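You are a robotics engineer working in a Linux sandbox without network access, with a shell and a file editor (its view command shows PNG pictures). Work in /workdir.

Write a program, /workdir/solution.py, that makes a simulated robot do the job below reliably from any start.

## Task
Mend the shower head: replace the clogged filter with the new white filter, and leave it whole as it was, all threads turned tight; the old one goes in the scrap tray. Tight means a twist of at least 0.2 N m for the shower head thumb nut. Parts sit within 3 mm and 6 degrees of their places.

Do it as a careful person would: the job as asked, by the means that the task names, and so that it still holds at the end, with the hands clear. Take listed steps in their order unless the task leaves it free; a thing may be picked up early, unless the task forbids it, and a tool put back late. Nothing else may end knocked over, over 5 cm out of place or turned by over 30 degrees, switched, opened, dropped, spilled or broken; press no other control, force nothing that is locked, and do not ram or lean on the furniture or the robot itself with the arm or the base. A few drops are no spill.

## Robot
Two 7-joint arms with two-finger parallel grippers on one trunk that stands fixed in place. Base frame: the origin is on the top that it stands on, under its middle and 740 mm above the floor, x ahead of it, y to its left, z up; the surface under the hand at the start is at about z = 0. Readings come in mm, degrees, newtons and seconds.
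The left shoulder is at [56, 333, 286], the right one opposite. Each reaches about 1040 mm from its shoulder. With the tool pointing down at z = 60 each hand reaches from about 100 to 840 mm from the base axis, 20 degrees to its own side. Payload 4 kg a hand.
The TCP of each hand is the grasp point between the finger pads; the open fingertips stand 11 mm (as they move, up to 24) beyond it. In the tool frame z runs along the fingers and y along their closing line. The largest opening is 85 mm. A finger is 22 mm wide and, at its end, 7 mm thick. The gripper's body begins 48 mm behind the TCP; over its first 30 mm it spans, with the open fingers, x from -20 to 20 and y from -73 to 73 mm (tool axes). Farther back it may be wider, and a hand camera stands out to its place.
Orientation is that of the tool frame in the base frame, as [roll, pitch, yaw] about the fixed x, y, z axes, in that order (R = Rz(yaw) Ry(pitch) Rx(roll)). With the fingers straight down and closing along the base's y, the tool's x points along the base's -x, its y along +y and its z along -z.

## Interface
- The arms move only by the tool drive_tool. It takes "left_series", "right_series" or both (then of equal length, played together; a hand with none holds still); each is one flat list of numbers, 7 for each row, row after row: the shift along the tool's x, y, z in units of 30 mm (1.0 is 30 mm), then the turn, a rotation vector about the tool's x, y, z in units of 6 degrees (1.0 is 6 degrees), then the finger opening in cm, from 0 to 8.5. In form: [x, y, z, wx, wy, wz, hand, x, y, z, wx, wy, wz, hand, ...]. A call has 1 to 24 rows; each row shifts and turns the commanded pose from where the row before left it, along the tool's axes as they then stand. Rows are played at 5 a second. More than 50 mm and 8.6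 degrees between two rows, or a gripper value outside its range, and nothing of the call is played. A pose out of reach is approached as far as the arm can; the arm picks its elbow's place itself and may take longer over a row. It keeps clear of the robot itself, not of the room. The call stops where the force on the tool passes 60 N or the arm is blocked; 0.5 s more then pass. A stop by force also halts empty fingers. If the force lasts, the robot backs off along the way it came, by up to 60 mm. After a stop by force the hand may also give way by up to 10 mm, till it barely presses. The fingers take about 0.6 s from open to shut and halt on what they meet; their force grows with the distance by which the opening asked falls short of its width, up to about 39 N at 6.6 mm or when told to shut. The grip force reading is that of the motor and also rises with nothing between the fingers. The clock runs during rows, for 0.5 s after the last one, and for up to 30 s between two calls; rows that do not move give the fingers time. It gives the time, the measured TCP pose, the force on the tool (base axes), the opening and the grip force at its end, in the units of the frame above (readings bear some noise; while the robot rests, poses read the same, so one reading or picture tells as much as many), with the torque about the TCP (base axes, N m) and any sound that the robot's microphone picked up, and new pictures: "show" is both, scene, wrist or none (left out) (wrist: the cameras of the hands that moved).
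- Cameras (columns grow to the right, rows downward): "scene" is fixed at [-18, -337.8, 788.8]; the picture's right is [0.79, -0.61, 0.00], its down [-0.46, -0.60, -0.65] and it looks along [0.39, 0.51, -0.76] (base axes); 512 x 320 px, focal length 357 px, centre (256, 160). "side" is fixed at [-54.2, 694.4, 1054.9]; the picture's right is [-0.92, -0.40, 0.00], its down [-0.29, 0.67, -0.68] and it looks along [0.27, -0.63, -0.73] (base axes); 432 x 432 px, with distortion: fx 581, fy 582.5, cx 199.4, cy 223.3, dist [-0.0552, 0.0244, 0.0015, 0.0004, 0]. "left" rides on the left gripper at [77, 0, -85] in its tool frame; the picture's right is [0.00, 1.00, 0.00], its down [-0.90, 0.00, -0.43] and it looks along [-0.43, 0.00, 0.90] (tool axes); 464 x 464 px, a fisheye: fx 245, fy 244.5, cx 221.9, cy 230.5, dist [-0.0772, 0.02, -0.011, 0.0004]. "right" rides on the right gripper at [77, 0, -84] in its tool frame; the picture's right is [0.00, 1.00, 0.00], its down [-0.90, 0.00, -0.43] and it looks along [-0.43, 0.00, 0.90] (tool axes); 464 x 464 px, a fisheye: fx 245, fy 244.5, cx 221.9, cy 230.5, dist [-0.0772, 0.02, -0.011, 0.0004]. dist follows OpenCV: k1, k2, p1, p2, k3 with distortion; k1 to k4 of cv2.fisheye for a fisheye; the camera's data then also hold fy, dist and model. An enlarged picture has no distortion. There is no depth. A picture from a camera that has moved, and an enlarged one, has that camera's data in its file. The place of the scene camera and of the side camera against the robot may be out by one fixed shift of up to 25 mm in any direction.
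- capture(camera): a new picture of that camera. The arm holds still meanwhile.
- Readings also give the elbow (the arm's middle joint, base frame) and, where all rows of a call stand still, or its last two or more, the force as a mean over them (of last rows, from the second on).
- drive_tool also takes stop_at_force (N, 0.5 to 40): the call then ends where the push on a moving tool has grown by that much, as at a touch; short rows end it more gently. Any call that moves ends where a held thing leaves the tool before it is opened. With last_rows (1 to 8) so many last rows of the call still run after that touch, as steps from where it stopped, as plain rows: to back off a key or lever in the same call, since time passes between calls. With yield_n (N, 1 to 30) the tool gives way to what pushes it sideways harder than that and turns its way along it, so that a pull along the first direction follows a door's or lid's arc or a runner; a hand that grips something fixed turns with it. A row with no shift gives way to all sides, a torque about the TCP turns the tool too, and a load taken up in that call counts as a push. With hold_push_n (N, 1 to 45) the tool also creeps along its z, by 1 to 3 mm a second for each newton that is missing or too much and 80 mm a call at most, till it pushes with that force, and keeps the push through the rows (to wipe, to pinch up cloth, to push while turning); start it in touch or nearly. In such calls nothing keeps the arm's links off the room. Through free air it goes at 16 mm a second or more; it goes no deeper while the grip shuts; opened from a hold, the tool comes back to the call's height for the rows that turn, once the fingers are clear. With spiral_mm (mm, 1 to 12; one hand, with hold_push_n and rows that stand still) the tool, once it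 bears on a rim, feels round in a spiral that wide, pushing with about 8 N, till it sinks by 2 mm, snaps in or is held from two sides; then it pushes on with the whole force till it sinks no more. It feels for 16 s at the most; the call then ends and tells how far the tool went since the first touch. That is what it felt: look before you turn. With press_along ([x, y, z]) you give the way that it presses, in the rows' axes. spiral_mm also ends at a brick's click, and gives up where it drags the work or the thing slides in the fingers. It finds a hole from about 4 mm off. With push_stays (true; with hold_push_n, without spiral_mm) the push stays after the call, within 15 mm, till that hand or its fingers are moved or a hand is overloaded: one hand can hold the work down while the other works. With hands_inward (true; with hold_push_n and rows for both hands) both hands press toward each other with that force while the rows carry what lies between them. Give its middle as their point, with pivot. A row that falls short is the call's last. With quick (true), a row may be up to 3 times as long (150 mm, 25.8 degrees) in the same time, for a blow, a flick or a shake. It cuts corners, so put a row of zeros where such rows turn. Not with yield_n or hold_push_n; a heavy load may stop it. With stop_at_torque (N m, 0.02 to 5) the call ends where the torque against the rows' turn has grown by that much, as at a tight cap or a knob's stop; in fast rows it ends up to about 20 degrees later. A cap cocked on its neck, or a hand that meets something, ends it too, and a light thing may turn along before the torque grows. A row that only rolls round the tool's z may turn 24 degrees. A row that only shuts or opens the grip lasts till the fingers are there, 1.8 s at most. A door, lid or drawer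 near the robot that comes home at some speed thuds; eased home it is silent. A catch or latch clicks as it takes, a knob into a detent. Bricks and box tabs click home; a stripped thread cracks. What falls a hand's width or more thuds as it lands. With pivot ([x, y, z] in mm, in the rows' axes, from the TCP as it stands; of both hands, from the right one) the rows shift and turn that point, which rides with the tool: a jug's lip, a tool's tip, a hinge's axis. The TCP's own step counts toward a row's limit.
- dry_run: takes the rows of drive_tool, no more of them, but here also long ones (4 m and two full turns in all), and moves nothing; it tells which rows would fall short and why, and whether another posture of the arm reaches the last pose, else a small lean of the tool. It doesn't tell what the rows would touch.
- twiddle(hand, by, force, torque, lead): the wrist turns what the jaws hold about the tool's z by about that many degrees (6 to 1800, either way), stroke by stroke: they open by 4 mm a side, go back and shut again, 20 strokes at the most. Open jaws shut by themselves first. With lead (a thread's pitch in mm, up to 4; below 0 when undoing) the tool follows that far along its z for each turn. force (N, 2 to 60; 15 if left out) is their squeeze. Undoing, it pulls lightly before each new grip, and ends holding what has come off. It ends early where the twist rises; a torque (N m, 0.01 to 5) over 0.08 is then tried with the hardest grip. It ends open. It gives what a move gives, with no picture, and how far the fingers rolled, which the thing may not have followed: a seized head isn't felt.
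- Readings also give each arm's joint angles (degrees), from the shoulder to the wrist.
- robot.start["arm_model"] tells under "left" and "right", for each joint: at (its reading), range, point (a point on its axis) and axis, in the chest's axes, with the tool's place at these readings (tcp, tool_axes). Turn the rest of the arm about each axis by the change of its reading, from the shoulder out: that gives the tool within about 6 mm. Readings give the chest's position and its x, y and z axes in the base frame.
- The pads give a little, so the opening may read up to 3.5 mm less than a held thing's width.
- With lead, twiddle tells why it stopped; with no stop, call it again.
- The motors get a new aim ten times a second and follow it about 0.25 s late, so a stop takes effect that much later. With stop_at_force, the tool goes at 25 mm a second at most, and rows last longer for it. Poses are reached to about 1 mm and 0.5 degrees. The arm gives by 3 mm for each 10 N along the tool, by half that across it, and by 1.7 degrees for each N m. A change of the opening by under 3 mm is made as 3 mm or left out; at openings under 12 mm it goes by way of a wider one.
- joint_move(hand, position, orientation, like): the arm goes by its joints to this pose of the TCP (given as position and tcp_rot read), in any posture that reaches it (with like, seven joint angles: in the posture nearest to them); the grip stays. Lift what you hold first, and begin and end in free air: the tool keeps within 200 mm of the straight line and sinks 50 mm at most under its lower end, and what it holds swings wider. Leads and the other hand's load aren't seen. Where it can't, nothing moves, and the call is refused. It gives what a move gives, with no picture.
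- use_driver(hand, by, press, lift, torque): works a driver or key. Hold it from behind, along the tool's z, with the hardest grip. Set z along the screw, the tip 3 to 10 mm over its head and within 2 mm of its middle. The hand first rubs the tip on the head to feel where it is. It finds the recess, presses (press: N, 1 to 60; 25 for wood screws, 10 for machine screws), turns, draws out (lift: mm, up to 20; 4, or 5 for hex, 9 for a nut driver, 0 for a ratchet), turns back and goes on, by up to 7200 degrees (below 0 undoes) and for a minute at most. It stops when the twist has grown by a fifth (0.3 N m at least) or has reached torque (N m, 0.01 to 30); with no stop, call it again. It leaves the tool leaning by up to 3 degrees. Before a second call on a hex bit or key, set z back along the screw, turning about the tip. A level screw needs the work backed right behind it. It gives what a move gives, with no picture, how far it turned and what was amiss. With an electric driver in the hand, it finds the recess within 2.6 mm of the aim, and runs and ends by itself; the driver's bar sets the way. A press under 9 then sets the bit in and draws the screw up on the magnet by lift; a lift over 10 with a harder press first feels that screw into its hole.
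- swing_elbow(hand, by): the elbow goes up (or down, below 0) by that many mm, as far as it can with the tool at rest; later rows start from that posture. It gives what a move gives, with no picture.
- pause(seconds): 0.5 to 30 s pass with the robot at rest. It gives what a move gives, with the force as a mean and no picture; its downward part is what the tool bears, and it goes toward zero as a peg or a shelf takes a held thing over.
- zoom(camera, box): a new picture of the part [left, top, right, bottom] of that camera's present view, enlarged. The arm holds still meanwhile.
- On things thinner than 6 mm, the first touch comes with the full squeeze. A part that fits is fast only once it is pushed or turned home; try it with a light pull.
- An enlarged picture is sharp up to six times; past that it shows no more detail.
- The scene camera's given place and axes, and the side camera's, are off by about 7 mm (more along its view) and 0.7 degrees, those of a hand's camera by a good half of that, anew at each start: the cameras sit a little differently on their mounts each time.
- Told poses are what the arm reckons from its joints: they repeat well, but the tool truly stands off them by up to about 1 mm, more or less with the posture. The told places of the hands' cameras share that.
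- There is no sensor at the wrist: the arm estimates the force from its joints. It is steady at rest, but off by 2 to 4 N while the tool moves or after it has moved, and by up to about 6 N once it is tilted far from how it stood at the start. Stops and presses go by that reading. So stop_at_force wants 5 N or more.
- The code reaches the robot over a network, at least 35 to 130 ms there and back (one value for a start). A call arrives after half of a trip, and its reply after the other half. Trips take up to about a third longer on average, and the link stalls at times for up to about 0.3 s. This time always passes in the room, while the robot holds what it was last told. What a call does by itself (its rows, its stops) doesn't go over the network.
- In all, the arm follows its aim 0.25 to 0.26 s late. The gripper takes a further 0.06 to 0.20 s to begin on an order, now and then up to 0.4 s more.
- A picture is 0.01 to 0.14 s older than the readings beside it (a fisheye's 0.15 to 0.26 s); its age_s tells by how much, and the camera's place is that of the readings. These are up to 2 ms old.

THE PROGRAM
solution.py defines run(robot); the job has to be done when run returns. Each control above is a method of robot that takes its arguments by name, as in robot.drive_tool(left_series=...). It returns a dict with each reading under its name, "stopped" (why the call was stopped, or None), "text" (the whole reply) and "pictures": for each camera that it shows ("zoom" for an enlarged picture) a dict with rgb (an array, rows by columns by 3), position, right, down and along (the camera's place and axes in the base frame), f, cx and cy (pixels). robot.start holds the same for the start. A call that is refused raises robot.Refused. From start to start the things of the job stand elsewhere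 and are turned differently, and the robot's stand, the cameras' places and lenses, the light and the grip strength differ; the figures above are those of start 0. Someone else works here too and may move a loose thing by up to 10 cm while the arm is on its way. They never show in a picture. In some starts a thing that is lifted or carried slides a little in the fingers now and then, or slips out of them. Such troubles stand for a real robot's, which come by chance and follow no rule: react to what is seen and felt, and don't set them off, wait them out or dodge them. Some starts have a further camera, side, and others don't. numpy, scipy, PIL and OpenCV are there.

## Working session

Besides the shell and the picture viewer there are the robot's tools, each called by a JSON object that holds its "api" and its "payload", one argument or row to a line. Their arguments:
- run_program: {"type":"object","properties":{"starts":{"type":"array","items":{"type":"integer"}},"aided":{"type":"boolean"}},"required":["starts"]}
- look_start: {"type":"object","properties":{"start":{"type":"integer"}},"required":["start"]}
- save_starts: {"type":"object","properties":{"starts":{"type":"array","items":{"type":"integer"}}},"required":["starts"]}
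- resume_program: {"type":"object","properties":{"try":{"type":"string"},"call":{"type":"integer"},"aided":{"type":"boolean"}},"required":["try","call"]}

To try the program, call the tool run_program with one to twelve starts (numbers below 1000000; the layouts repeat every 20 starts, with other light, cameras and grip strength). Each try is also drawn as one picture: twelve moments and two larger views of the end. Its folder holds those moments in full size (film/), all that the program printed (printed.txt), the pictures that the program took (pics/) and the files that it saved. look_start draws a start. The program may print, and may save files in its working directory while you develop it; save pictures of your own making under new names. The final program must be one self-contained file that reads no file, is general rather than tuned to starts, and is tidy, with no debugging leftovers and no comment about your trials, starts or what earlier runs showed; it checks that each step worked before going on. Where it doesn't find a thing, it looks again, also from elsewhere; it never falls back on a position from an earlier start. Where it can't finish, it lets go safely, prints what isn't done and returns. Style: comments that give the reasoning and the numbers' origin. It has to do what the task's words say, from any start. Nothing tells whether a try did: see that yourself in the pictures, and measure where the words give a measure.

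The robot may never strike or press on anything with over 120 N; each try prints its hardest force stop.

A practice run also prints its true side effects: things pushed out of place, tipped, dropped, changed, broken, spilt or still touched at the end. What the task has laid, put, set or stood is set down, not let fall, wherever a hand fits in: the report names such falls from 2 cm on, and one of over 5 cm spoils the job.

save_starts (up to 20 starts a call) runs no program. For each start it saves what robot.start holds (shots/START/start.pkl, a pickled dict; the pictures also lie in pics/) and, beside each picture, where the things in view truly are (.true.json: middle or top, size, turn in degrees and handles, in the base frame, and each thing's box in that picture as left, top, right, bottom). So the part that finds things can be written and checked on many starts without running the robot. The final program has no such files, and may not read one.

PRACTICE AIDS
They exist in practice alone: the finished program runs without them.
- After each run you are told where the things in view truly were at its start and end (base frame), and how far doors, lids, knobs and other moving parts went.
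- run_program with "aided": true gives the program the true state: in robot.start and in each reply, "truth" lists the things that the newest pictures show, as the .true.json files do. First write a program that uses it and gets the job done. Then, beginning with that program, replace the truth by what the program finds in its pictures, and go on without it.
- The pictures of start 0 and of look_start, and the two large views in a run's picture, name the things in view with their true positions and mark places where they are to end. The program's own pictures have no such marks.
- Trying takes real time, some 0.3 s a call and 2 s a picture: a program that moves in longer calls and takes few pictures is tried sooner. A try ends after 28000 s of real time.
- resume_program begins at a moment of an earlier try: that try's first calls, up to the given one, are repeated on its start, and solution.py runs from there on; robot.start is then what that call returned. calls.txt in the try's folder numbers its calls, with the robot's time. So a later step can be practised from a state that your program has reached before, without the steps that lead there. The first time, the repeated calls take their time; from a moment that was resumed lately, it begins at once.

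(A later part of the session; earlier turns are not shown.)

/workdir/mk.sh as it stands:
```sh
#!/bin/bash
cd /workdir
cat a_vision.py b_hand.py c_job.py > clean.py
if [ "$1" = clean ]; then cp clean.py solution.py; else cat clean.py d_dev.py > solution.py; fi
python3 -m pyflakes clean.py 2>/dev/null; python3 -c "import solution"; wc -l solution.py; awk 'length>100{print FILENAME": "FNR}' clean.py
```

```bash
cd /workdir && sed -n 760,1214p solution.py
```

```text
            nuts, faces = (likely_places(view, part, seated_top(FACE), self.mat, self.mat_tint)
                           for part in (NUT, FACE))   # a sheen can wash the brass out
            for near in nuts[:2] + faces[:2]:
                jets = find_jets(self.look(near, 50), near)
                if jets is not None and self.calibrate_on(jets):
                    return
        raise Mishap("the shower head is not to be seen")

    def calibrate_on(self, first):
        # Turning the wrist parts the camera's shift from the head's place; changing the
        # height parts its tilt from its shift.
        sightings, centre = [first], first.centre
        for x, z, yaw in ((-35, 210, 0), (0, 160, 90), (0, 160, -150), (0, 160, -60), (0, 145, 0)):
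            self.travel(centre[:2] + [x, 0], yaw, z=z)
            jets = find_jets(self.look(centre, 42), centre)
            if jets is not None:
                sightings.append(jets)
                centre = np.mean([jets.centre for jets in sightings[1:]], 0)
        if len(sightings) < 5:
            return False
        mount, head, error = calibrate(sightings)
        if error < 0.6:   # the arm's own poses scatter by about 0.3 mm
            self.mount, self.head = mount, head
        return error < 0.6

    # ---- getting about

    def take_posture(self):
        """Go high over the mat, always with the same joint angles, for the elbow wanders.

        With the camera on the far side the wrist can turn both ways over the head.
        """
        hand = self.hand
        hand.play(hand.line(np.r_[hand.aim[:2], SURVEY]))
        like = {"like": self.posture} if self.posture else {}
        above = [float(self.mat[0] - 30), float(self.mat[1] - 60), SURVEY]
        reply = self.robot.joint_move(hand="left", position=above, orientation=[180, 0, 0], **like)
        hand.read(reply, anew=True)
        self.posture = self.posture or hand.joints

    def travel(self, xy, yaw=0.0, pitch=0.0, z=TRAVEL):
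        """Up, round, across and down."""
        hand = self.hand
        level = max(z, TRAVEL)
        rows = hand.line(np.r_[hand.aim[:2], level], 25) if hand.aim[2] < level - 1 else []
        if hand.pitch and yaw != hand.yaw:
            rows += hand.line(hand.aim, pitch=0)
        hand.go(rows + hand.roll(yaw) + hand.line(np.r_[xy, level], pitch=pitch))
        if z < level:
            hand.move_to_level(z)

    def look_down_on(self, place, yaw=0.0):
        """Go over a place, or as near as the arm gets; up here it folds 60 mm farther."""
        out = place[:2] - SHOULDER
        far = np.linalg.norm(out)
        self.travel(SHOULDER + out * np.clip(far, FOLDED - 60, STRETCHED) / far, yaw)

    def obstacles(self, but):
        """Points on all that stands about."""
        holder = plane(np.r_[self.head, HOLDER_TOP], HOLDER_WIDTH / 2, 5)
        things = [column(self.head, FACE.width / 2, PLATE_TOP), column(self.head, 4, STUD_TOP)]
        things += [column(top[:2], part.width / 2, top[2])
                   for part, top in self.places.items() if part is not but]
        things += [column(spot[:2], 10, MAT_TOP) for spot in self.blocked]
        middle, bearing = self.tray
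        grid = plane([0, 0, 0], 10, 1)
        rim = grid[abs(grid).max(-1) == 10] * [*TRAY_SIZE / 20, 0] @ rotation([0, 0, bearing]).T
        # The leaflet leans back by 36 degrees from just behind the mat's far edge.
        leaflet = plane([0, 0, 0], (130, 240), 10) @ rotation([0, 54, 0])
        things += [holder, rim + [*middle, TRAY_RIM],
                   leaflet + self.mat + [MAT_SIZE[0] / 2 + 76, 0, 96]]
        return np.concatenate([points.reshape(-1, 3) for points in things])

    def free_spot(self, part, stances=((0, 0),)):
        """The spot on the mat nearest to the head with room for the hand at each yaw and pitch."""
        obstacles = self.obstacles(part)
        spots = plane(self.mat, MAT_SIZE / 2 - 50, 10).reshape(-1, 3)
        # The half of the mat without the tray comes first.
        side = np.sign(self.head[1] - self.tray[0][1])
        cost = np.linalg.norm(spots[:, :2] - self.head - [40, 100 * side], axis=1)
        for spot in spots[np.argsort(cost)]:
            room = np.linalg.norm(obstacles[:, :2] - spot[:2], axis=1).min()
            # It has to stay within reach even if someone moves it by 10 cm.
            if room > 65 and np.linalg.norm(spot[:2] - SHOULDER) > FOLDED + 100 and all(
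                    pinch_room(obstacles, spot, part.width, stance) > 15 for stance in stances):
                return spot
        raise Mishap("there is no room on the mat")

    # ---- taking and leaving

    def bring(self, part, deliver):
        """Fetch the part and deliver it; after a mishap, free the hand and begin again."""
        for attempt in range(ATTEMPTS):
            try:
                if attempt:
                    self.let_go()
                    self.take_posture()
                    self.stand_up(part)
                self.fetch(part)
                return deliver()
            except Mishap as mishap:
                print(f"Trouble with the {part.name}: {mishap}")
        raise Mishap(f"{ATTEMPTS} attempts at the {part.name} have failed")

    def holding(self):
        """The jaws are told 13 mm less than a part's width, so it keeps them well open."""
        return self.held is not None and self.hand.width > self.hand.opening + 6

    def held_top(self):
        return self.hand.at + self.hand.axes @ self.hold

    def level_for(self, top):
        """The TCP's height at which the held part's top face is at that height."""
        return top + self.hold[2]

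    def inspect(self):
        """See how the part sits in the fingers now, for it may have slid."""
        if not self.holding():
            raise Mishap("it is not in the fingers")
        for slides in (range(-4, 7, 2), range(8, 19, 2)):   # by 18 mm any part is out
            pose = self.see(self.held, self.held_top() - np.outer(slides, [0, 0, 1]), 5)
            if pose is not None:
                self.hold = self.hand.axes.T @ (pose[:3] - self.hand.at)
                return pose
        raise Mishap("it has shifted in the fingers")

    def fetch(self, part):
        hand = self.hand
        top = self.locate(part)
        foot, yaw = top[2] - part.height, 0
        if self.on_stud(top):
            foot = part.seat if foot < part.seat + 2 else foot
        elif not in_reach(top):
            raise Mishap("it is out of the upright hand's reach")
        else:
            # Turns of 30 degrees keep the wheel's vanes and the nut's flats as they were.
            obstacles, foot = self.obstacles(part), max(foot, MAT_TOP if foot > 3 else 0)
            tcp = np.r_[top[:2], grasp_height(part, foot)]
            yaw = max(range(-210, 120, 30), key=lambda yaw: min(
                clearance(obstacles, tcp, tool_axes(yaw), part.width), 15) - abs(yaw) / 100)
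        level = grasp_height(part, foot)
        hand.go(hand.fingers(part.width + 18) + hand.roll(yaw))
        hand.move(np.r_[top[:2], level + max(30, part.height)])
        top = self.see(part, top, 6, least=0.45)   # a last look; a neighbour may hide half of it
        if top is None:
            raise Mishap("it has been moved")
        hand.move(np.r_[top[:2], level], 5)
        hand.settle(np.r_[top[:2], level])
        self.shut_on(part, foot)
        if self.on_stud(top):
            self.draw_off()
        else:
            hand.move_to_level(level + 15, 8)
        self.inspect()

    def shut_on(self, part, foot):
        hand = self.hand
        hand.do(hand.fingers(part.width - 13))
        self.held, self.hold = part, np.array([0, 0, hand.at[2] - foot - part.height])
        if abs(hand.width - part.width) > 4.5:   # the pads give by 3.5 mm at most
            raise Mishap("the fingers did not close on it")

    def draw_off(self):
        """Bring the gripped part up clear of the stud."""
        if self.held is NUT:
            self.unscrew()
        elif self.held in (OLD, NEW):
            self.twist_off()
        self.hand.move_to_level(self.level_for(STUD_TOP + 8 + self.held.height), 8)

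    def twist_off(self):
        """The filter grips the stud harder than the loose body weighs, so a straight pull
        would lift the body out of its holder. Twisting turns that friction sideways."""
        hand = self.hand
        hand.do(hand.roll(-45, step=12))
        for _ in range(16):
            lifted = not self.body_is_down()
            if not lifted and self.inspect()[2] - self.held.height > STUD_TOP:
                return
            # A lifted body sinks back under twisting alone; its socket is 17 mm deep.
            rise = 0 if lifted else 4
            hand.do(hand.roll(45, rise, 12) + hand.roll(-45, rise, 12))
        hand.press(self.level_for(seated_top(self.held)), step=4)
        raise Mishap("it does not come off the stud")

    def release(self):
        hand = self.hand
        if self.holding():
            self.places[self.held] = self.held_top()
        opening = self.held.width + 12 if self.held else hand.opening
        self.held = None
        hand.do(hand.fingers(opening))
        hand.move_to_level(max(hand.aim[2], TRAVEL), 20)

    def set_down(self, spot, yaw=0.0):
        """Lower the held part till it bears on the surface at spot, and let it go there."""
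        hand, height = self.hand, self.held.height
        self.travel(spot[:2] - (tool_axes(yaw) @ self.hold)[:2], yaw)
        with contextlib.suppress(Mishap):   # if it can't be made out, it goes down by feel alone
            self.inspect()
        self.blocked.append(spot)   # till it has proved free
        hand.move_to_level(self.level_for(spot[2] + height + 10))
        hand.press(self.level_for(spot[2] + height - 2), step=3)
        if not self.holding():
            raise Mishap("it is not in the fingers")
        if self.held_top()[2] > spot[2] + height + 6:
            raise Mishap("something is in the way")
        self.blocked.pop()
        self.release()

    def park(self):
        part = self.held
        self.set_down(self.free_spot(part))
        self.locate(part)

    def let_go(self):
        """Free the hand: a part on the stud stays there, any other is set down on the mat."""
        for _ in range(3):
            if not self.holding():
                break
            top = self.held_top()
            if self.on_stud(top) and top[2] - self.held.mouth < STUD_TOP - 1.5:
                break
            with contextlib.suppress(Mishap):
                return self.set_down(self.free_spot(self.held))
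        self.release()

    def in_tray(self):
        self.locate_tray()
        middle, bearing = self.tray
        offset = (self.locate(OLD)[:2] - middle) @ rotation([0, 0, bearing])[:2, :2]
        return np.all(abs(offset) < TRAY_SIZE / 2 - 15)

    def scrap(self):
        self.locate_tray()
        middle, bearing = self.tray
        self.set_down(np.r_[middle, TRAY_FLOOR], (bearing + 90) % 180 - 90)   # jaws lengthwise
        if not self.in_tray():
            raise Mishap("it is not in the tray")

    # ---- standing a fallen part up

    def examine(self, part, near):
        """The part's middle and the way its top faces, if it rests anyhow near there, else None."""
        foot, roughs, views = np.r_[near[:2], MAT_TOP], [], []
        away = in_range(np.angle(complex(*(foot[:2] - self.head)), deg=True))
        for yaw in np.clip(away, -150, 60) + [-45, 45]:   # the camera's side; the head hides none
            self.look_down_on(foot, yaw)
            roughs += rough_rests(self.look(foot, 120), part, foot)
            views.append(self.look(foot + [0, 0, part.height / 2], part.width / 2 + 25))
        (pose, support, _), up = fine_rest(views, part, roughs)
        middle = middle_of(part, pose)
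        is_body = np.linalg.norm(middle[:2] - self.head) < 15   # it is as wide as the spray face
        # The nut's outline fits many a corner, so it has to look like brass from one side.
        tinted = any(has_colour(view, part, pose, self.mat_tint, MATT + (NUT,)) for view in views)
        return (middle, up) if support > 0.55 and tinted and not is_body else None

    def locate_fallen(self, part):
        """Like locate, for a part that may have toppled: its middle and the way its top faces."""
        for tops, reach in self.guesses(part):
            if self.on_stud(tops[0]):
                self.travel(self.head)
                pose = self.see(part, tops, reach)
                rest = None if pose is None else (middle_of(part, pose), np.array([0, 0, 1]))
            else:
                rest = self.examine(part, tops[0])
            if rest is not None:
                self.places[part] = rest[0] + [0, 0, part.height / 2]
                return rest
        raise Mishap(f"the {part.name} is not to be seen")

    def stand_up(self, part):
        """Move the part and tip it, a quarter turn at a time, till it stands within reach."""
        for _ in range(8):
            middle, up = self.locate_fallen(part)
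            if up[2] > 0.99 and in_reach(middle):   # upright within 8 degrees
                return
            spot, obstacles = self.free_spot(part, TIPPING), self.obstacles(part)
            # The tipping jaws close along x, so the part's axis has to lie across that.
            ready = abs(up[0]) < 0.4 and np.linalg.norm((middle - spot)[:2]) < 70
            if ready and pinch_room(obstacles, middle, part.width, TIPPING[0]) > 10:
                self.shift(part, middle, part.width, *TIPPING, spot)
            else:
                self.shift(part, middle, *plain_grip(part, middle, up, obstacles), spot)
        raise Mishap("it does not stand up")

    def shift(self, part, centre, width, take, leave, spot):
        """Pinch a part across that width and lay it at spot; take and leave are yaw and pitch."""
        hand = self.hand
        tcp = pinch_place(centre, width, tool_axes(*take))
        self.travel(tcp[:2], *take)
        hand.do(hand.fingers(width + 18))
        hand.move(tcp)
        hand.do(hand.fingers(max(width - 13, 0)))
        within = hand.axes.T @ (centre - hand.at)
        self.held, self.hold = part, within - [0, 0, part.height / 2]
        if not self.holding():
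            raise Mishap("the fingers did not close on it")
        goal = spot - tool_axes(*leave) @ within
        self.travel(goal[:2], *leave)
        # Whether the part or a finger comes down first, it is within this reach of the centre.
        hand.move_to_level(goal[2] + np.hypot(part.width, part.height) / 2 + 8)
        hand.press(goal[2] + part.height / 2 - 2, step=3)
        self.release()
        self.places[part] = spot + [0, 0, part.height]

    # ---- building up

    def find_tip(self, offset):
        """The stud's tip, seen past the held part; the body has a millimetre of play."""
        self.travel(self.head + offset)
        guess = np.r_[self.head, STUD_TOP]
        pose, support, _ = match(self.look(guess, 16), TIP_RIMS, guess, 4, firm=30)
        return pose[:3] if support > 0.5 else None

    def bring_over(self, tip):
        """Put the mouth of the held part's bore right over the tip, at the present height."""
        pose = self.inspect()
        # A bore of 9.1 mm on a stud of 8 binds at about 5 degrees.
        if np.hypot(*pose[3:]) > 3.5:
            raise Mishap("it sits askew in the fingers")
        mouth = posed(np.array([0, 0, -self.held.mouth]), pose)
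        self.hand.settle(self.hand.at + np.r_[(tip - mouth)[:2], 0])

    def enter(self):
        """Lead the held part's bore onto the stud."""
        hand, part = self.hand, self.held
        for offset in ([-35, 0], [-25, 0], [-45, 10], [-35, -10]):
            tip = self.find_tip(offset)
            if tip is None:
                continue
            self.bring_over(tip)
            hand.move_to_level(self.level_for(STUD_TOP + 6 + part.height), 8)
            hand.press(self.level_for(STUD_TOP + 5 + part.mouth), step=8)
            self.bring_over(tip)
            hand.press(self.level_for(STUD_TOP - 7 + part.mouth))
            # The nut meets its thread 3 mm down the tip; a miss ends on top of the tip.
            if self.held_top()[2] - part.mouth < STUD_TOP - 1.5:
                return
        raise Mishap("it does not go onto the stud")

    def seated(self, part):
        top = self.locate(part)
        return self.on_stud(top) and abs(top[2] - seated_top(part)) < 2

    def stack(self):
        hand, part = self.hand, self.held
        self.enter()
        # The filter is a push fit and gets up to 25 N; the others slide.
        hand.press(self.level_for(seated_top(part) - 2), step=5, give=8 if part is NEW else 2.5)
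        hand.move_to_level(hand.at[2] - 0.5)   # ease off, or the hand would sink as it opens
        self.release()
        if not self.seated(part):
            raise Mishap("it is not down on its seat")

    # ---- the nut

    def take_nut(self, foot, yaw):
        hand = self.hand
        self.held = None
        hand.do(hand.fingers(NUT.width + 9) + hand.roll(yaw)
                + hand.line(np.r_[self.head, grasp_height(NUT, foot)]))
        self.shut_on(NUT, foot)

    def unscrew(self):
        """Turn the nut off, stroke by stroke.

        A nut that is off its thread may topple from opening jaws, so near the thread's end
        a trial lift comes before each new grip. The loose head is too light to be felt.
        """
        hand = self.hand
        for _ in range(20):
            hand.do(hand.roll(NUT_YAWS[1], STROKE))
            foot = max(self.inspect()[2] - NUT.height, NUT.seat)
            if foot > THREAD_START - 2:
                hand.move_to_level(hand.aim[2] + TRIAL_LIFT, 3)
                if self.nut_is_free():
                    return
                hand.move_to_level(self.level_for(foot + NUT.height), 3)
            self.take_nut(foot, NUT_YAWS[0])
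        raise Mishap("it does not come off the thread")

    def fasten(self):
        hand = self.hand
        self.enter()
        # A little back first, so that the nut lies square in the thread's start.
        hand.do(hand.roll(NUT_YAWS[1]))
        for stroke in range(16):
            # Going down a little faster than the thread keeps about 2 N on the nut.
            hand.play(hand.roll(NUT_YAWS[0], -STROKE - 0.6) + hand.wait(), stop_at_torque=0.35)
            foot = self.inspect()[2] - NUT.height
            if foot < NUT.seat + 1.6:
                return self.tighten()
            if stroke == 5 and foot > THREAD_START - 1.5:
                break
            self.take_nut(foot, NUT_YAWS[1])
        raise Mishap("it does not run down the thread")

    def bears_twist(self):
        """Whether the nut stands a twist that is safely over the 0.2 N m asked for.

        The wrist's torque estimate wanders by 0.2 N m as the arm moves. But when the jaws
        open the arm stays put, so the drop in the reading is what the nut really bore.
        """
        hand = self.hand
        self.take_nut(NUT.seat + 0.5, 30)
        slack = hand.twist
        # The first 6 degrees only take up the holder's play. The jaws slip over the nut's
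        # eight corners and bite on its flats, which come round twice in 90 degrees.
        for yaw in range(22, -70, -2):
            hand.do(hand.roll(yaw, step=4) + hand.wait())
            loaded = hand.twist
            if loaded - slack > 0.35:
                hand.do(hand.fingers(NUT.width + 9) + hand.wait(2))
                slack = hand.twist
                if loaded - slack > 0.3:
                    return True   # and no new grip, for shutting on a corner turns it back
                self.shut_on(NUT, NUT.seat + 0.5)
        return False

    def tighten(self):
        self.places[NUT] = np.r_[self.head, seated_top(NUT)]
        for _ in range(4):
            self.take_nut(NUT.seat + 0.5, 30)
            reply = self.robot.twiddle(hand="left", by=720, torque=0.35, lead=PITCH)
            self.hand.read(reply, anew=True)
            if self.bears_twist():
                self.release()
                if not self.seated(NUT):
                    raise Mishap("it is tight before it is home")
                return
        raise Mishap("it does not get tight")

    def review(self):
        self.take_posture()
        if not self.in_tray():
            self.bring(OLD, self.scrap)
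        self.travel(self.head - [0, 60], z=SURVEY)


def run(robot):
    job = Job(robot)
    steps = list(job.steps())
    for done, (_, step) in enumerate(steps):
        try:
            step()
        except (Mishap, robot.Refused) as trouble:
            print(f"Stopped: {trouble}")
            try:
                job.let_go()
            except (Mishap, robot.Refused) as more:
                print(f"The hand could not be freed: {more}")
            print("Not done: " + "; ".join(name for name, _ in steps[done:]))
            return
    print("Done: the white filter is in, the nut is tight and the clogged filter is in the tray.")
```

{"api": "run_program", "payload": {
  "starts": [1000,1001,1002,1003,1004,1005,1006,1007,1008,1009,1010,1011],
  "aided": false
}}

```text
start 1000: the program ran to its end; ended at 726 s after 478 calls; force stops 1, the hardest at 60 N; side effects: none; picture: runs/024_start1000/film.png
truly, at the start (base frame, mm): white filter middle [459.0, -40.0, 15.0], turned -8.0 degrees; spray face middle [330.0, 110.0, 81.0], turned -90.0 degrees; shower head thumb nut middle [330.0, 110.0, 108.0], turned -90.0 degrees; scrap tray top [310.0, -170.0, 13.0], turned -90.0 degrees; shower head body middle [330.0, 110.0, 61.0], turned -90.0 degrees; scrap tray middle [310.0, -170.0, 20.0], turned -90.0 degrees; shower head leaflet middle [637.0, 110.0, 133.0], turned -90.0 degrees; shower head parts board middle [360.0, 110.0, 13.0], turned -90.0 degrees
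truly, at the end (base frame, mm): white filter middle [330.0, 110.0, 67.0], turned -7.0 degrees; spray face middle [330.0, 110.0, 81.0], turned -102.0 degrees; shower head thumb nut middle [330.0, 110.0, 108.0], turned -132.0 degrees; clogged filter middle [311.0, -170.0, 19.0], turned -87.0 degrees; scrap tray top [310.0, -171.0, 13.0], turned -90.0 degrees; shower head body middle [330.0, 110.0, 61.0], turned -93.0 degrees; shower head parts board middle [360.0, 110.0, 13.0], turned -90.0 degrees; scrap tray middle [310.0, -171.0, 20.0], turned -90.0 degrees; shower head leaflet middle [637.0, 110.0, 133.0], turned -90.0 degrees
Trouble with the thumb nut: stopped in row 2 (left hand): the force on the tool passed its limit at 60 N (the readings are from after the stop); the commanded pose is now the measured one
Done: the white filter is in, the nut is tight and the clogged filter is in the tray.

start 1001: the program ran to its end; ended at 659 s after 444 calls; force stops 0; side effects: none; picture: runs/024_start1001/film.png
truly, at the start (base frame, mm): white filter middle [433.0, -13.0, 15.0], turned 17.0 degrees; spray face middle [330.0, 210.0, 81.0], turned -90.0 degrees; shower head thumb nut middle [330.0, 210.0, 108.0], turned -90.0 degrees; scrap tray top [310.0, -70.0, 13.0], turned -90.0 degrees; scrap tray middle [310.0, -70.0, 20.0], turned -90.0 degrees; shower head body middle [330.0, 210.0, 61.0], turned -90.0 degrees; shower head parts board middle [360.0, 210.0, 13.0], turned -90.0 degrees; shower head leaflet middle [645.0, 253.0, 133.0], turned -89.0 degrees
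truly, at the end (base frame, mm): white filter middle [331.0, 210.0, 67.0], turned 16.0 degrees; spray face middle [330.0, 210.0, 81.0], turned -91.0 degrees; shower head thumb nut middle [330.0, 210.0, 108.0], turned -119.0 degrees; clogged filter middle [311.0, -71.0, 19.0], turned -88.0 degrees; scrap tray top [310.0, -70.0, 13.0], turned -90.0 degrees; shower head body middle [330.0, 210.0, 61.0], turned -93.0 degrees; shower head parts board middle [360.0, 210.0, 13.0], turned -90.0 degrees; scrap tray middle [310.0, -70.0, 20.0], turned -90.0 degrees; shower head leaflet middle [645.0, 253.0, 133.0], turned -89.0 degrees
Done: the white filter is in, the nut is tight and the clogged filter is in the tray.

start 1002: the program ran to its end; ended at 780 s after 509 calls; force stops 0; side effects: none; picture: runs/024_start1002/film.png
truly, at the start (base frame, mm): white filter middle [400.0, -111.0, 15.0], turned -39.0 degrees; spray face middle [330.0, 110.0, 81.0], turned -90.0 degrees; shower head thumb nut middle [330.0, 110.0, 108.0], turned -90.0 degrees; scrap tray top [310.0, -170.0, 13.0], turned -90.0 degrees; shower head body middle [330.0, 110.0, 61.0], turned -90.0 degrees; scrap tray middle [310.0, -170.0, 20.0], turned -90.0 degrees; shower head leaflet middle [639.0, 123.0, 133.0], turned -91.0 degrees; shower head parts board middle [360.0, 110.0, 13.0], turned -90.0 degrees
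truly, at the end (base frame, mm): white filter middle [330.0, 110.0, 67.0], turned -38.0 degrees; spray face middle [330.0, 110.0, 81.0], turned -106.0 degrees; shower head thumb nut middle [330.0, 110.0, 108.0], turned -30.0 degrees; clogged filter middle [312.0, -171.0, 19.0], turned -71.0 degrees; scrap tray top [310.0, -170.0, 13.0], turned -90.0 degrees; shower head body middle [330.0, 110.0, 61.0], turned -93.0 degrees; shower head parts board middle [360.0, 110.0, 13.0], turned -90.0 degrees; scrap tray middle [310.0, -170.0, 20.0], turned -90.0 degrees; shower head leaflet middle [639.0, 123.0, 133.0], turned -91.0 degrees
Trouble with the spray face: stopped in row 3 (left hand): the held thing left the tool; the commanded pose is now the measured one
Trouble with the thumb nut: stopped in row 7 (left hand): the held thing left the tool; the commanded pose is now the measured one
Done: the white filter is in, the nut is tight and the clogged filter is in the tray.

start 1003: the program ran to its end; ended at 692 s after 475 calls; force stops 0; side effects: none; picture: runs/024_start1003/film.png
truly, at the start (base frame, mm): white filter middle [347.0, -28.0, 15.0], turned 96.0 degrees; spray face middle [330.0, 160.0, 81.0], turned -90.0 degrees; shower head thumb nut middle [330.0, 160.0, 108.0], turned -90.0 degrees; scrap tray top [310.0, -120.0, 13.0], turned -90.0 degrees; scrap tray middle [310.0, -120.0, 20.0], turned -90.0 degrees; shower head leaflet middle [637.0, 160.0, 133.0], turned -90.0 degrees; shower head body middle [330.0, 160.0, 61.0], turned -90.0 degrees; shower head parts board middle [360.0, 160.0, 13.0], turned -90.0 degrees
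truly, at the end (base frame, mm): white filter middle [330.0, 160.0, 67.0], turned -176.0 degrees; spray face middle [330.0, 160.0, 81.0], turned -61.0 degrees; shower head thumb nut middle [330.0, 160.0, 108.0], turned -98.0 degrees; clogged filter middle [312.0, -120.0, 19.0], turned -88.0 degrees; scrap tray top [310.0, -120.0, 13.0], turned -90.0 degrees; shower head body middle [330.0, 160.0, 61.0], turned -94.0 degrees; shower head parts board middle [360.0, 160.0, 13.0], turned -90.0 degrees; scrap tray middle [310.0, -120.0, 20.0], turned -90.0 degrees; shower head leaflet middle [637.0, 160.0, 133.0], turned -90.0 degrees
Trouble with the spray face: stopped in row 4 (left hand): the held thing left the tool; the commanded pose is now the measured one
Done: the white filter is in, the nut is tight and the clogged filter is in the tray.

start 1004: the program ran to its end; ended at 691 s after 472 calls; force stops 0; side effects: none; picture: runs/024_start1004/film.png
truly, at the start (base frame, mm): white filter middle [468.0, -30.0, 15.0], turned 45.0 degrees; spray face middle [330.0, 160.0, 81.0], turned -90.0 degrees; shower head thumb nut middle [330.0, 160.0, 108.0], turned -90.0 degrees; scrap tray top [310.0, -120.0, 13.0], turned -90.0 degrees; shower head leaflet middle [644.0, 193.0, 133.0], turned -89.0 degrees; shower head body middle [330.0, 160.0, 61.0], turned -90.0 degrees; shower head parts board middle [360.0, 160.0, 13.0], turned -90.0 degrees; scrap tray middle [310.0, -120.0, 20.0], turned -90.0 degrees
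truly, at the end (base frame, mm): white filter middle [331.0, 160.0, 67.0], turned 44.0 degrees; spray face middle [330.0, 160.0, 81.0], turned -89.0 degrees; shower head thumb nut middle [330.0, 160.0, 108.0], turned -137.0 degrees; clogged filter middle [312.0, -120.0, 19.0], turned -87.0 degrees; scrap tray top [310.0, -120.0, 13.0], turned -90.0 degrees; shower head body middle [330.0, 160.0, 61.0], turned -93.0 degrees; shower head parts board middle [360.0, 160.0, 13.0], turned -90.0 degrees; scrap tray middle [310.0, -120.0, 20.0], turned -90.0 degrees; shower head leaflet middle [644.0, 193.0, 133.0], turned -89.0 degrees
Done: the white filter is in, the nut is tight and the clogged filter is in the tray.

start 1005: the program ran to its end; ended at 743 s after 501 calls; force stops 0; side effects: none; picture: runs/024_start1005/film.png
truly, at the start (base frame, mm): white filter middle [343.0, -36.0, 15.0], turned -126.0 degrees; spray face middle [280.0, 160.0, 81.0], turned -90.0 degrees; shower head thumb nut middle [280.0, 160.0, 108.0], turned -90.0 degrees; scrap tray top [260.0, -120.0, 13.0], turned -90.0 degrees; shower head body middle [280.0, 160.0, 61.0], turned -90.0 degrees; shower head leaflet middle [589.0, 123.0, 133.0], turned -90.0 degrees; scrap tray middle [260.0, -120.0, 20.0], turned -90.0 degrees; shower head parts board middle [310.0, 160.0, 13.0], turned -90.0 degrees
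truly, at the end (base frame, mm): white filter middle [280.0, 159.0, 67.0], turned -125.0 degrees; spray face middle [279.0, 159.0, 81.0], turned -94.0 degrees; shower head thumb nut middle [279.0, 159.0, 108.0], turned 39.0 degrees; clogged filter middle [261.0, -120.0, 19.0], turned -89.0 degrees; scrap tray top [260.0, -121.0, 13.0], turned -90.0 degrees; shower head body middle [279.0, 159.0, 61.0], turned -93.0 degrees; shower head parts board middle [309.0, 160.0, 13.0], turned -90.0 degrees; scrap tray middle [260.0, -121.0, 20.0], turned -90.0 degrees; shower head leaflet middle [589.0, 123.0, 133.0], turned -90.0 degrees
Trouble with the thumb nut: it has shifted in the fingers
Done: the white filter is in, the nut is tight and the clogged filter is in the tray.

start 1006: the program ran to its end; ended at 663 s after 448 calls; force stops 0; side effects: none; picture: runs/024_start1006/film.png
truly, at the start (base frame, mm): white filter middle [329.0, -7.0, 15.0], turned -12.0 degrees; spray face middle [330.0, 160.0, 81.0], turned -90.0 degrees; shower head thumb nut middle [330.0, 160.0, 108.0], turned -90.0 degrees; scrap tray top [310.0, -120.0, 13.0], turned -90.0 degrees; scrap tray middle [310.0, -120.0, 20.0], turned -90.0 degrees; shower head body middle [330.0, 160.0, 61.0], turned -90.0 degrees; shower head leaflet middle [643.0, 146.0, 133.0], turned -90.0 degrees; shower head parts board middle [360.0, 160.0, 13.0], turned -90.0 degrees
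truly, at the end (base frame, mm): white filter middle [330.0, 159.0, 67.0], turned 46.0 degrees; spray face middle [330.0, 159.0, 81.0], turned -91.0 degrees; shower head thumb nut middle [330.0, 160.0, 108.0], turned -138.0 degrees; clogged filter middle [311.0, -119.0, 19.0], turned -88.0 degrees; scrap tray top [310.0, -120.0, 13.0], turned -90.0 degrees; shower head body middle [330.0, 160.0, 61.0], turned -94.0 degrees; shower head parts board middle [360.0, 160.0, 13.0], turned -90.0 degrees; scrap tray middle [310.0, -120.0, 20.0], turned -90.0 degrees; shower head leaflet middle [643.0, 146.0, 133.0], turned -90.0 degrees
Done: the white filter is in, the nut is tight and the clogged filter is in the tray.

start 1007: the program ran to its end; ended at 746 s after 482 calls; force stops 0; side effects: none; picture: runs/024_start1007/film.png
truly, at the start (base frame, mm): white filter middle [415.0, -55.0, 15.0], turned -5.0 degrees; spray face middle [330.0, 160.0, 81.0], turned -90.0 degrees; shower head thumb nut middle [330.0, 160.0, 108.0], turned -90.0 degrees; scrap tray top [310.0, -120.0, 13.0], turned -90.0 degrees; scrap tray middle [310.0, -120.0, 20.0], turned -90.0 degrees; shower head body middle [330.0, 160.0, 61.0], turned -90.0 degrees; shower head parts board middle [360.0, 160.0, 13.0], turned -90.0 degrees; shower head leaflet middle [647.0, 213.0, 133.0], turned -90.0 degrees
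truly, at the end (base frame, mm): white filter middle [330.0, 159.0, 67.0], turned -5.0 degrees; spray face middle [330.0, 159.0, 81.0], turned -91.0 degrees; shower head thumb nut middle [330.0, 160.0, 108.0], turned -139.0 degrees; clogged filter middle [311.0, -120.0, 19.0], turned -81.0 degrees; scrap tray top [310.0, -120.0, 13.0], turned -90.0 degrees; shower head body middle [330.0, 160.0, 61.0], turned -93.0 degrees; shower head parts board middle [360.0, 160.0, 13.0], turned -90.0 degrees; scrap tray middle [310.0, -120.0, 20.0], turned -90.0 degrees; shower head leaflet middle [647.0, 213.0, 133.0], turned -90.0 degrees
Trouble with the swirl wheel: stopped in row 3 (left hand): the held thing left the tool; the commanded pose is now the measured one
Done: the white filter is in, the nut is tight and the clogged filter is in the tray.

start 1008: the program ran to its end; ended at 656 s after 454 calls; force stops 0; side effects: none; picture: runs/024_start1008/film.png
truly, at the start (base frame, mm): white filter middle [421.0, -9.0, 15.0], turned 148.0 degrees; spray face middle [330.0, 160.0, 81.0], turned -90.0 degrees; shower head thumb nut middle [330.0, 160.0, 108.0], turned -90.0 degrees; scrap tray top [310.0, -120.0, 13.0], turned -90.0 degrees; scrap tray middle [310.0, -120.0, 20.0], turned -90.0 degrees; shower head body middle [330.0, 160.0, 61.0], turned -90.0 degrees; shower head parts board middle [360.0, 160.0, 13.0], turned -90.0 degrees; shower head leaflet middle [637.0, 160.0, 133.0], turned -90.0 degrees
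truly, at the end (base frame, mm): white filter middle [331.0, 160.0, 67.0], turned 147.0 degrees; spray face middle [330.0, 160.0, 81.0], turned -86.0 degrees; shower head thumb nut middle [330.0, 160.0, 108.0], turned -124.0 degrees; clogged filter middle [311.0, -121.0, 19.0], turned -87.0 degrees; scrap tray top [310.0, -120.0, 13.0], turned -90.0 degrees; shower head body middle [330.0, 160.0, 61.0], turned -93.0 degrees; shower head parts board middle [360.0, 160.0, 13.0], turned -90.0 degrees; scrap tray middle [310.0, -120.0, 20.0], turned -90.0 degrees; shower head leaflet middle [637.0, 160.0, 133.0], turned -90.0 degrees
Done: the white filter is in, the nut is tight and the clogged filter is in the tray.

start 1009: the program ran to its end; ended at 750 s after 483 calls; force stops 0; side effects: none; picture: runs/024_start1009/film.png
truly, at the start (base frame, mm): white filter middle [399.0, -68.0, 15.0], turned -29.0 degrees; spray face middle [280.0, 110.0, 81.0], turned -90.0 degrees; shower head thumb nut middle [280.0, 110.0, 108.0], turned -90.0 degrees; scrap tray top [260.0, -170.0, 13.0], turned -90.0 degrees; shower head leaflet middle [593.0, 62.0, 133.0], turned -90.0 degrees; shower head body middle [280.0, 110.0, 61.0], turned -90.0 degrees; scrap tray middle [260.0, -170.0, 20.0], turned -90.0 degrees; shower head parts board middle [310.0, 110.0, 13.0], turned -90.0 degrees
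truly, at the end (base frame, mm): white filter middle [280.0, 110.0, 67.0], turned -31.0 degrees; spray face middle [280.0, 110.0, 81.0], turned -83.0 degrees; shower head thumb nut middle [280.0, 110.0, 108.0], turned -139.0 degrees; clogged filter middle [261.0, -169.0, 19.0], turned -88.0 degrees; scrap tray top [260.0, -170.0, 13.0], turned -90.0 degrees; shower head body middle [280.0, 110.0, 61.0], turned -94.0 degrees; shower head parts board middle [310.0, 110.0, 13.0], turned -90.0 degrees; scrap tray middle [260.0, -170.0, 20.0], turned -90.0 degrees; shower head leaflet middle [593.0, 62.0, 133.0], turned -90.0 degrees
Trouble with the spray face: it has been moved
Done: the white filter is in, the nut is tight and the clogged filter is in the tray.

start 1010: the program ran to its end; ended at 725 s after 493 calls; force stops 0; side effects: none; picture: runs/024_start1010/film.png
truly, at the start (base frame, mm): white filter middle [450.0, 42.0, 15.0], turned -34.0 degrees; spray face middle [330.0, 210.0, 81.0], turned -90.0 degrees; shower head thumb nut middle [330.0, 210.0, 108.0], turned -90.0 degrees; scrap tray top [310.0, -70.0, 13.0], turned -90.0 degrees; scrap tray middle [310.0, -70.0, 20.0], turned -90.0 degrees; shower head body middle [330.0, 210.0, 61.0], turned -90.0 degrees; shower head parts board middle [360.0, 210.0, 13.0], turned -90.0 degrees; shower head leaflet middle [637.0, 210.0, 133.0], turned -90.0 degrees
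truly, at the end (base frame, mm): white filter middle [330.0, 210.0, 67.0], turned -35.0 degrees; spray face middle [330.0, 209.0, 81.0], turned -90.0 degrees; shower head thumb nut middle [330.0, 210.0, 108.0], turned 176.0 degrees; clogged filter middle [312.0, -69.0, 19.0], turned -71.0 degrees; scrap tray top [310.0, -70.0, 13.0], turned -90.0 degrees; shower head body middle [330.0, 210.0, 61.0], turned -94.0 degrees; shower head parts board middle [360.0, 210.0, 13.0], turned -90.0 degrees; scrap tray middle [310.0, -70.0, 20.0], turned -90.0 degrees; shower head leaflet middle [637.0, 210.0, 133.0], turned -90.0 degrees
Trouble with the thumb nut: stopped in row 12 (left hand): the held thing left the tool; the commanded pose is now the measured one
Done: the white filter is in, the nut is tight and the clogged filter is in the tray.

start 1011: the program ran to its end; ended at 928 s after 577 calls; force stops 0; side effects: none; picture: runs/024_start1011/film.png
truly, at the start (base frame, mm): white filter middle [416.0, -36.0, 15.0], turned -64.0 degrees; spray face middle [330.0, 110.0, 81.0], turned -90.0 degrees; shower head thumb nut middle [330.0, 110.0, 108.0], turned -90.0 degrees; scrap tray top [310.0, -170.0, 13.0], turned -90.0 degrees; scrap tray middle [310.0, -170.0, 20.0], turned -90.0 degrees; shower head body middle [330.0, 110.0, 61.0], turned -90.0 degrees; shower head leaflet middle [637.0, 110.0, 133.0], turned -90.0 degrees; shower head parts board middle [360.0, 110.0, 13.0], turned -90.0 degrees
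truly, at the end (base frame, mm): white filter middle [331.0, 111.0, 67.0], turned -64.0 degrees; spray face middle [330.0, 110.0, 81.0], turned -159.0 degrees; shower head thumb nut middle [330.0, 110.0, 108.0], turned -107.0 degrees; clogged filter middle [312.0, -170.0, 19.0], turned -78.0 degrees; scrap tray top [310.0, -170.0, 13.0], turned -90.0 degrees; shower head body middle [330.0, 110.0, 61.0], turned -93.0 degrees; shower head parts board middle [360.0, 110.0, 13.0], turned -90.0 degrees; scrap tray middle [310.0, -170.0, 20.0], turned -90.0 degrees; shower head leaflet middle [637.0, 110.0, 133.0], turned -90.0 degrees
Trouble with the spray face: stopped in row 10 (left hand): the held thing left the tool; the commanded pose is now the measured one
Done: the white filter is in, the nut is tight and the clogged filter is in the tray.
```

```bash
cd /workdir && ls runs/024_start1000 runs/024_start1000/film && cat runs/024_start1000/printed.txt && grep -n -i "stop" runs/024_start1000/calls.txt | head -20; head -c 1500 runs/024_start1000/calls.txt; ls runs/024_start1000/pics | wc -l
```

```text
runs/024_start1000:
calls.txt
film
film.png
pics
printed.txt
solution.py

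runs/024_start1000/film:
00_0s.png
01_29s.png
02_54s.png
03_90s.png
04_127s.png
05_164s.png
06_211s.png
07_265s.png
08_333s.png
09_458s.png
10_568s.png
11_726s.png
Trouble with the thumb nut: stopped in row 2 (left hand): the force on the tool passed its limit at 60 N (the readings are from after the stop); the commanded pose is now the measured one
Done: the white filter is in, the nut is tight and the clogged filter is in the tray.
1 3.0 s drive_tool
2 3.8 s drive_tool
3 12.9 s joint_move
4 14.1 s drive_tool
5 14.2 s capture
6 14.4 s zoom
7 16.2 s drive_tool
8 16.3 s zoom
9 18.8 s drive_tool
10 20.1 s drive_tool
11 20.2 s zoom
12 24.3 s drive_tool
13 25.7 s drive_tool
14 25.8 s zoom
15 28.0 s drive_tool
16 29.4 s drive_tool
17 29.5 s zoom
18 31.5 s drive_tool
19 33.7 s drive_tool
20 33.8 s zoom
21 36.0 s drive_tool
22 37.2 s joint_move
23 38.4 s drive_tool
24 38.5 s capture
25 39.3 s drive_tool
26 40.1 s joint_move
27 41.3 s drive_tool
28 41.4 s capture
29 43.5 s drive_tool
30 43.5 s zoom
31 45.7 s drive_tool
32 45.8 s zoom
33 48.1 s drive_tool
34 48.2 s zoom
35 49.7 s drive_tool
36 51.2 s drive_tool
37 51.3 s zoom
38 53.5 s drive_tool
39 54.9 s drive_tool
40 55.8 s drive_tool
41 57.6 s drive_tool
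42 59.0 s drive_tool
43 60.8 s drive_tool
44 62.0 s joint_move
45 64.2 s drive_tool
46 64.3 s zoom
47 65.3 s drive_tool
48 65.4 s zoom
49 66.6 s drive_tool
50 68.1 s drive_tool
51 68.2 s zoom
52 70.4 s drive_tool
53 71.4 s drive_tool
54 72.4 s drive_tool
55 73.4 s drive_tool
56 74.8 s drive_tool
57 76.6 s drive_tool
58 76.7 s zoom
59 81.3 s drive_tool
60 82.5 s drive_tool
61 86.0 s drive_tool
62 86.1 s zoom
63 90.3 s drive_tool
64 91.7 s drive_tool
65 95.2 s drive_tool
66 95.3 s zoom
67 99.5 s drive_tool
68 100.9 s drive_tool
69 104.4 s drive_tool
70 104.4 s zoom
71 108.6 s drive_tool
72 110.0 s drive_tool
73 113.5 s drive_tool
74 113.6 s zoom
75 117.8 s drive_tool
76 119.2 s drive_tool
77 122.7 s drive_tool
7248
```

View /workdir/runs/024_start1000/film.png

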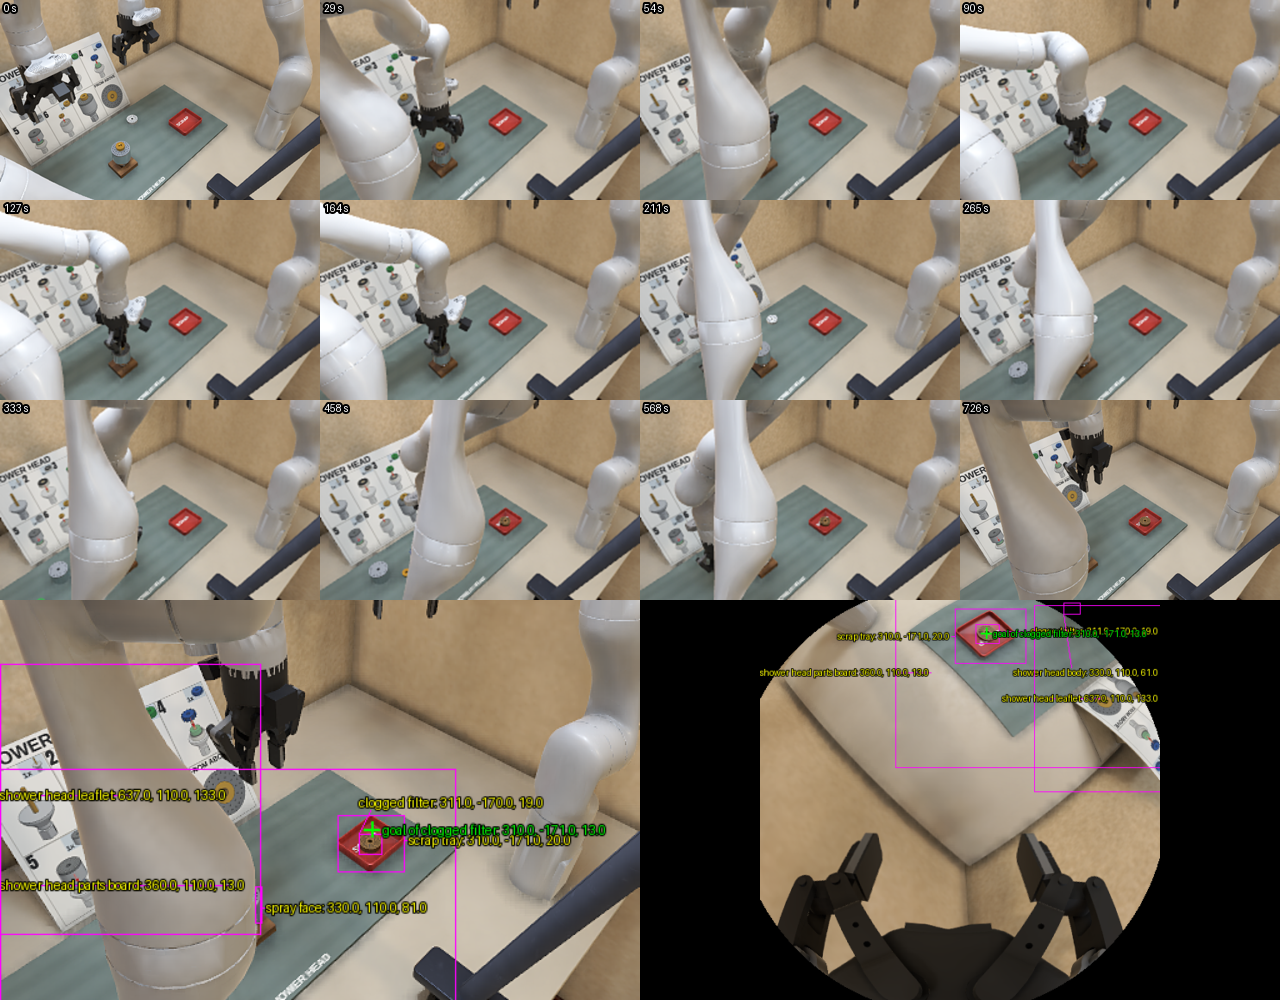

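```bash
cd /workdir && ls runs/024_start1000/pics | head -60; ls runs/024_start1000/pics | sed 's/^[0-9]*_//' | sort | uniq -c; cat d_dev.py; cat mkres.py; cat lg.py
```

```text
000_left.json
000_left.png
000_right.json
000_right.png
000_scene.json
000_scene.png
000_side.json
000_side.png
006_left.json
006_left.png
007_zoom.json
007_zoom.png
009_zoom.json
009_zoom.png
013_zoom.json
013_zoom.png
017_zoom.json
017_zoom.png
021_zoom.json
021_zoom.png
024_zoom.json
024_zoom.png
029_left.json
029_left.png
034_left.json
034_left.png
036_zoom.json
036_zoom.png
038_zoom.json
038_zoom.png
041_zoom.json
041_zoom.png
044_zoom.json
044_zoom.png
056_zoom.json
056_zoom.png
058_zoom.json
058_zoom.png
061_zoom.json
061_zoom.png
070_zoom.json
070_zoom.png
075_zoom.json
075_zoom.png
080_zoom.json
080_zoom.png
085_zoom.json
085_zoom.png
090_zoom.json
090_zoom.png
095_zoom.json
095_zoom.png
100_zoom.json
100_zoom.png
105_zoom.json
105_zoom.png
110_zoom.json
110_zoom.png
115_zoom.json
115_zoom.png
      7 left.json
      7 left.png
      1 right.json
      1 right.png
      1 scene.json
      1 scene.png
      1 side.json
      1 side.png
    114 zoom.json
    114 zoom.png


# ======================= DEV ONLY
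import pickle, traceback
np.set_printoptions(suppress=True, precision=2, linewidth=220)
DEV = dict(log=[], rep=None, n=0)
import builtins
def print(*a):
    with open('log.txt', 'a') as f: builtins.print(*a, file=f)
    if str(a[0]).startswith(('Trouble', 'Stopped', 'Not done', 'Done', 'The hand')): builtins.print('#%d' % DEV['n'], *a)
def _short(rep, only=None):
    out = []
    for t in rep.get('truth') or []:
        if 'centre' in t and not any(k in t['name'] for k in ('leaflet', 'board')):
            out.append('%s %s z%s tilt%s' % (t['name'].replace('shower head ', ''), t['centre'][:2], t['foot_top_z'], t['tilt']))
    return ' | '.join(out)
class Spy:
    def __init__(s, robot): s._r = robot
    def __getattr__(s, name):
        f = getattr(s._r, name)
        if name not in ('drive_tool', 'zoom', 'capture', 'twiddle', 'joint_move', 'pause', 'swing_elbow'): return f
        def call(**kw):
            rep = f(**kw); DEV['n'] += 1; DEV['rep'] = rep
            if name in ('zoom', 'capture'):
                pic = dict(list(rep['pictures'].values())[0]); pic['png'] = cv2.imencode('.jpg', pic.pop('rgb')[..., ::-1], [cv2.IMWRITE_JPEG_QUALITY, 97])[1].tobytes()
                job = DEV['job']
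                DEV['log'].append(dict(n=DEV['n'], pic=pic, truth=rep.get('truth'), mount=job.mount, tint=job.mat_tint, head=job.head, mat=job.mat, posture=job.posture, at=job.hand.at, axes=job.hand.axes, tag=[f.name for f in traceback.extract_stack()[-5:-1]], fits=[]))
                s_ = _short(rep)
                if s_ and s_ != DEV.get('last'): print('      truth:', s_)
                DEV['last'] = s_
            else:
                extra = [l for l in rep['text'].split('\n') if l and not l.startswith(('left_', 'right_', 'chest', 'clock', 'left joints allow', 'right joints allow'))]
                who = [f.name for f in traceback.extract_stack()[:-1] if f.name not in ('play', 'do', 'go', 'move', 'move_to_level', 'call')][-2:]
                print('  #%d t%.0f %s at %s aim %s yaw %.0f w %.1f g %.0f F %s Mz %.2f %s %s' % (DEV['n'], rep['clock'], '>'.join(who), rep['left_position'], DEV['job'].hand.aim, rep['left_tcp_rot'][2], rep['left_width'], rep['left_grip_force'], rep['left_contact_force'], rep['left_moment'][2], ('STOP ' + rep['stopped']) if rep['stopped'] else '', extra if extra else ''), ('q %s' % np.round(rep['left_joint angles']).astype(int)) if who[-1] in ('travel', 'take_posture') else '')
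            return rep
        return call
_fit, _cal, _run, _col = fit_rims, calibrate, run, has_colour
def fit_rims(view, rims, top, firm=0.1):
    fit = _fit(view, rims, top, firm)
    name = [p.name.replace('white ', '') for p in MATT + SHINY if p.rims == rims] or ['tip' if rims == TIP_RIMS else 'plate' if rims == PLATE_RIMS else 'rest%d' % len(rims)]
    if name[-1][:4] != 'rest': print('    fit[%d] %s %s sup %.2f lead %d' % (len(DEV['log']) - 1, name[-1], *fit))
    DEV['log'][-1]['fits'].append((name[-1], fit.pose, fit.support))
    return fit
_fine = fine_rest
def fine_rest(views, part, rough):
    fit, up = _fine(views, part, rough); print('    REST[%d]' % (len(DEV['log']) - 1), part.name, middle_of(part, fit.pose), 'up', up, 'sup %.2f' % fit.support); return fit, up
def has_colour(view, part, pose, tint, among=MATT):
    ok = _col(view, part, pose, tint, among)
    if not ok: print('    colour fails', part.name)
    return ok
_lev = jets_level
def jets_level(j):
    z = _lev(j); print('    jets %.1f (%d)' % (z, len(j.angles))); return z
def calibrate(s):
    r = _cal(s); print('    cal', len(s), [len(j.angles) for j in s], r); return r
_Job = Job
class Job(_Job):
    def __init__(s, robot):
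        super().__init__(robot); DEV['job'] = s
    def steps(s):
        for name, step in super().steps():
            def f(name=name, step=step):
                print('=====', name, 'call', DEV['n']); step()
                pickle.dump(DEV['log'], open('log.pkl', 'wb'))
            yield name, f
def run(robot):
    try: _run(Spy(robot))
    finally: pickle.dump(DEV['log'], open('log.pkl', 'wb'))
"""mkres.py RUN CALL BODYFILE [k=v ...]: solution.py = dev build + state of RUN at CALL + body(job)."""
import sys,pickle,subprocess,numpy as np
run,call,body=sys.argv[1],int(sys.argv[2]),sys.argv[3]
subprocess.run(['./mk.sh'])
L=pickle.load(open(f'runs/{run}/log.pkl','rb'));e=L[-1]
places={}
for x in L:
    if x['n']<=call or not places:
        for t in x['truth'] or []:
            if 'centre' in t: places[t['name'].replace('shower head ','')]=[*t['centre'][:2],t['foot_top_z'][1]]
posture=e.get('posture')
if posture is None:
    import re
    q=[l for l in open(f'runs/{run}/log.txt') if 'take_posture' in l][1]
    posture=[float(v) for v in re.search(r'q \[(.*?)\]',q)[1].split()]
st=dict(mount=list(map(float,e['mount'])),tint=list(map(float,e['tint'])),head=list(map(float,e['head'])),mat=list(map(float,e['mat'])),places=places,posture=posture)
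args={k:eval(v) for k,v in (a.split('=') for a in sys.argv[4:])}
open('solution.py','a').write(f'''

STATE = {st!r}
ARGS = {args!r}
def truth_of(name):
    for t in DEV['rep'].get('truth') or []:
        if name in t['name'] and 'centre' in t: return t
def run(robot):
    spy = Spy(robot)
    start = dict(robot.pause(seconds=0.5)); start['pictures'] = robot.capture(camera='left')['pictures']
    spy.start = start
    job = Job(spy)
    job.mount, job.mat_tint, job.head, job.mat = (np.array(STATE[k]) for k in ('mount', 'tint', 'head', 'mat'))
    job.posture = STATE['posture']
    job.places = {{p: np.array(STATE['places'][p.name]) for p in MATT + SHINY if p.name in STATE['places']}}
    job.tray = (np.array(STATE['places']['scrap tray'][:2]), 0.0)
    job.hand.opening = min(job.hand.width, 85)
    try: body(job, **ARGS)
    finally: pickle.dump(DEV['log'], open('log.pkl', 'wb'))
'''+open(body).read())
import sys,re,os
d=f'runs/{sys.argv[1]}';f=d+'/log.txt' if os.path.exists(d+'/log.txt') else d+'/printed.txt'
lines=open(f).read().split('\n');a,b=(int(sys.argv[2]),int(sys.argv[3])) if len(sys.argv)>3 else (0,10**9)
pat=sys.argv[4] if len(sys.argv)>4 else (sys.argv[2] if len(sys.argv)==3 else '')
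n=0;prev={}
for l in lines:
    m=re.match(r'\s*#(\d+)',l)
    if m:n=int(m[1])
    l=re.sub(r'\["left joints allow[^"]*"(, )?','[',l).replace('[]','')
    if 'truth:' in l:
        items={re.sub(r' \[.*','',x.strip()):x.strip() for x in l.split('truth:')[1].split('|')}
        ch=[v for k,v in items.items() if prev.get(k)!=v];prev.update(items)
        if not ch: continue
        l='      T: '+' | '.join(ch).replace('.0','')
    if a<=n<=b and re.search(pat,l): print(re.sub(' +',' ',l)[:230])
```

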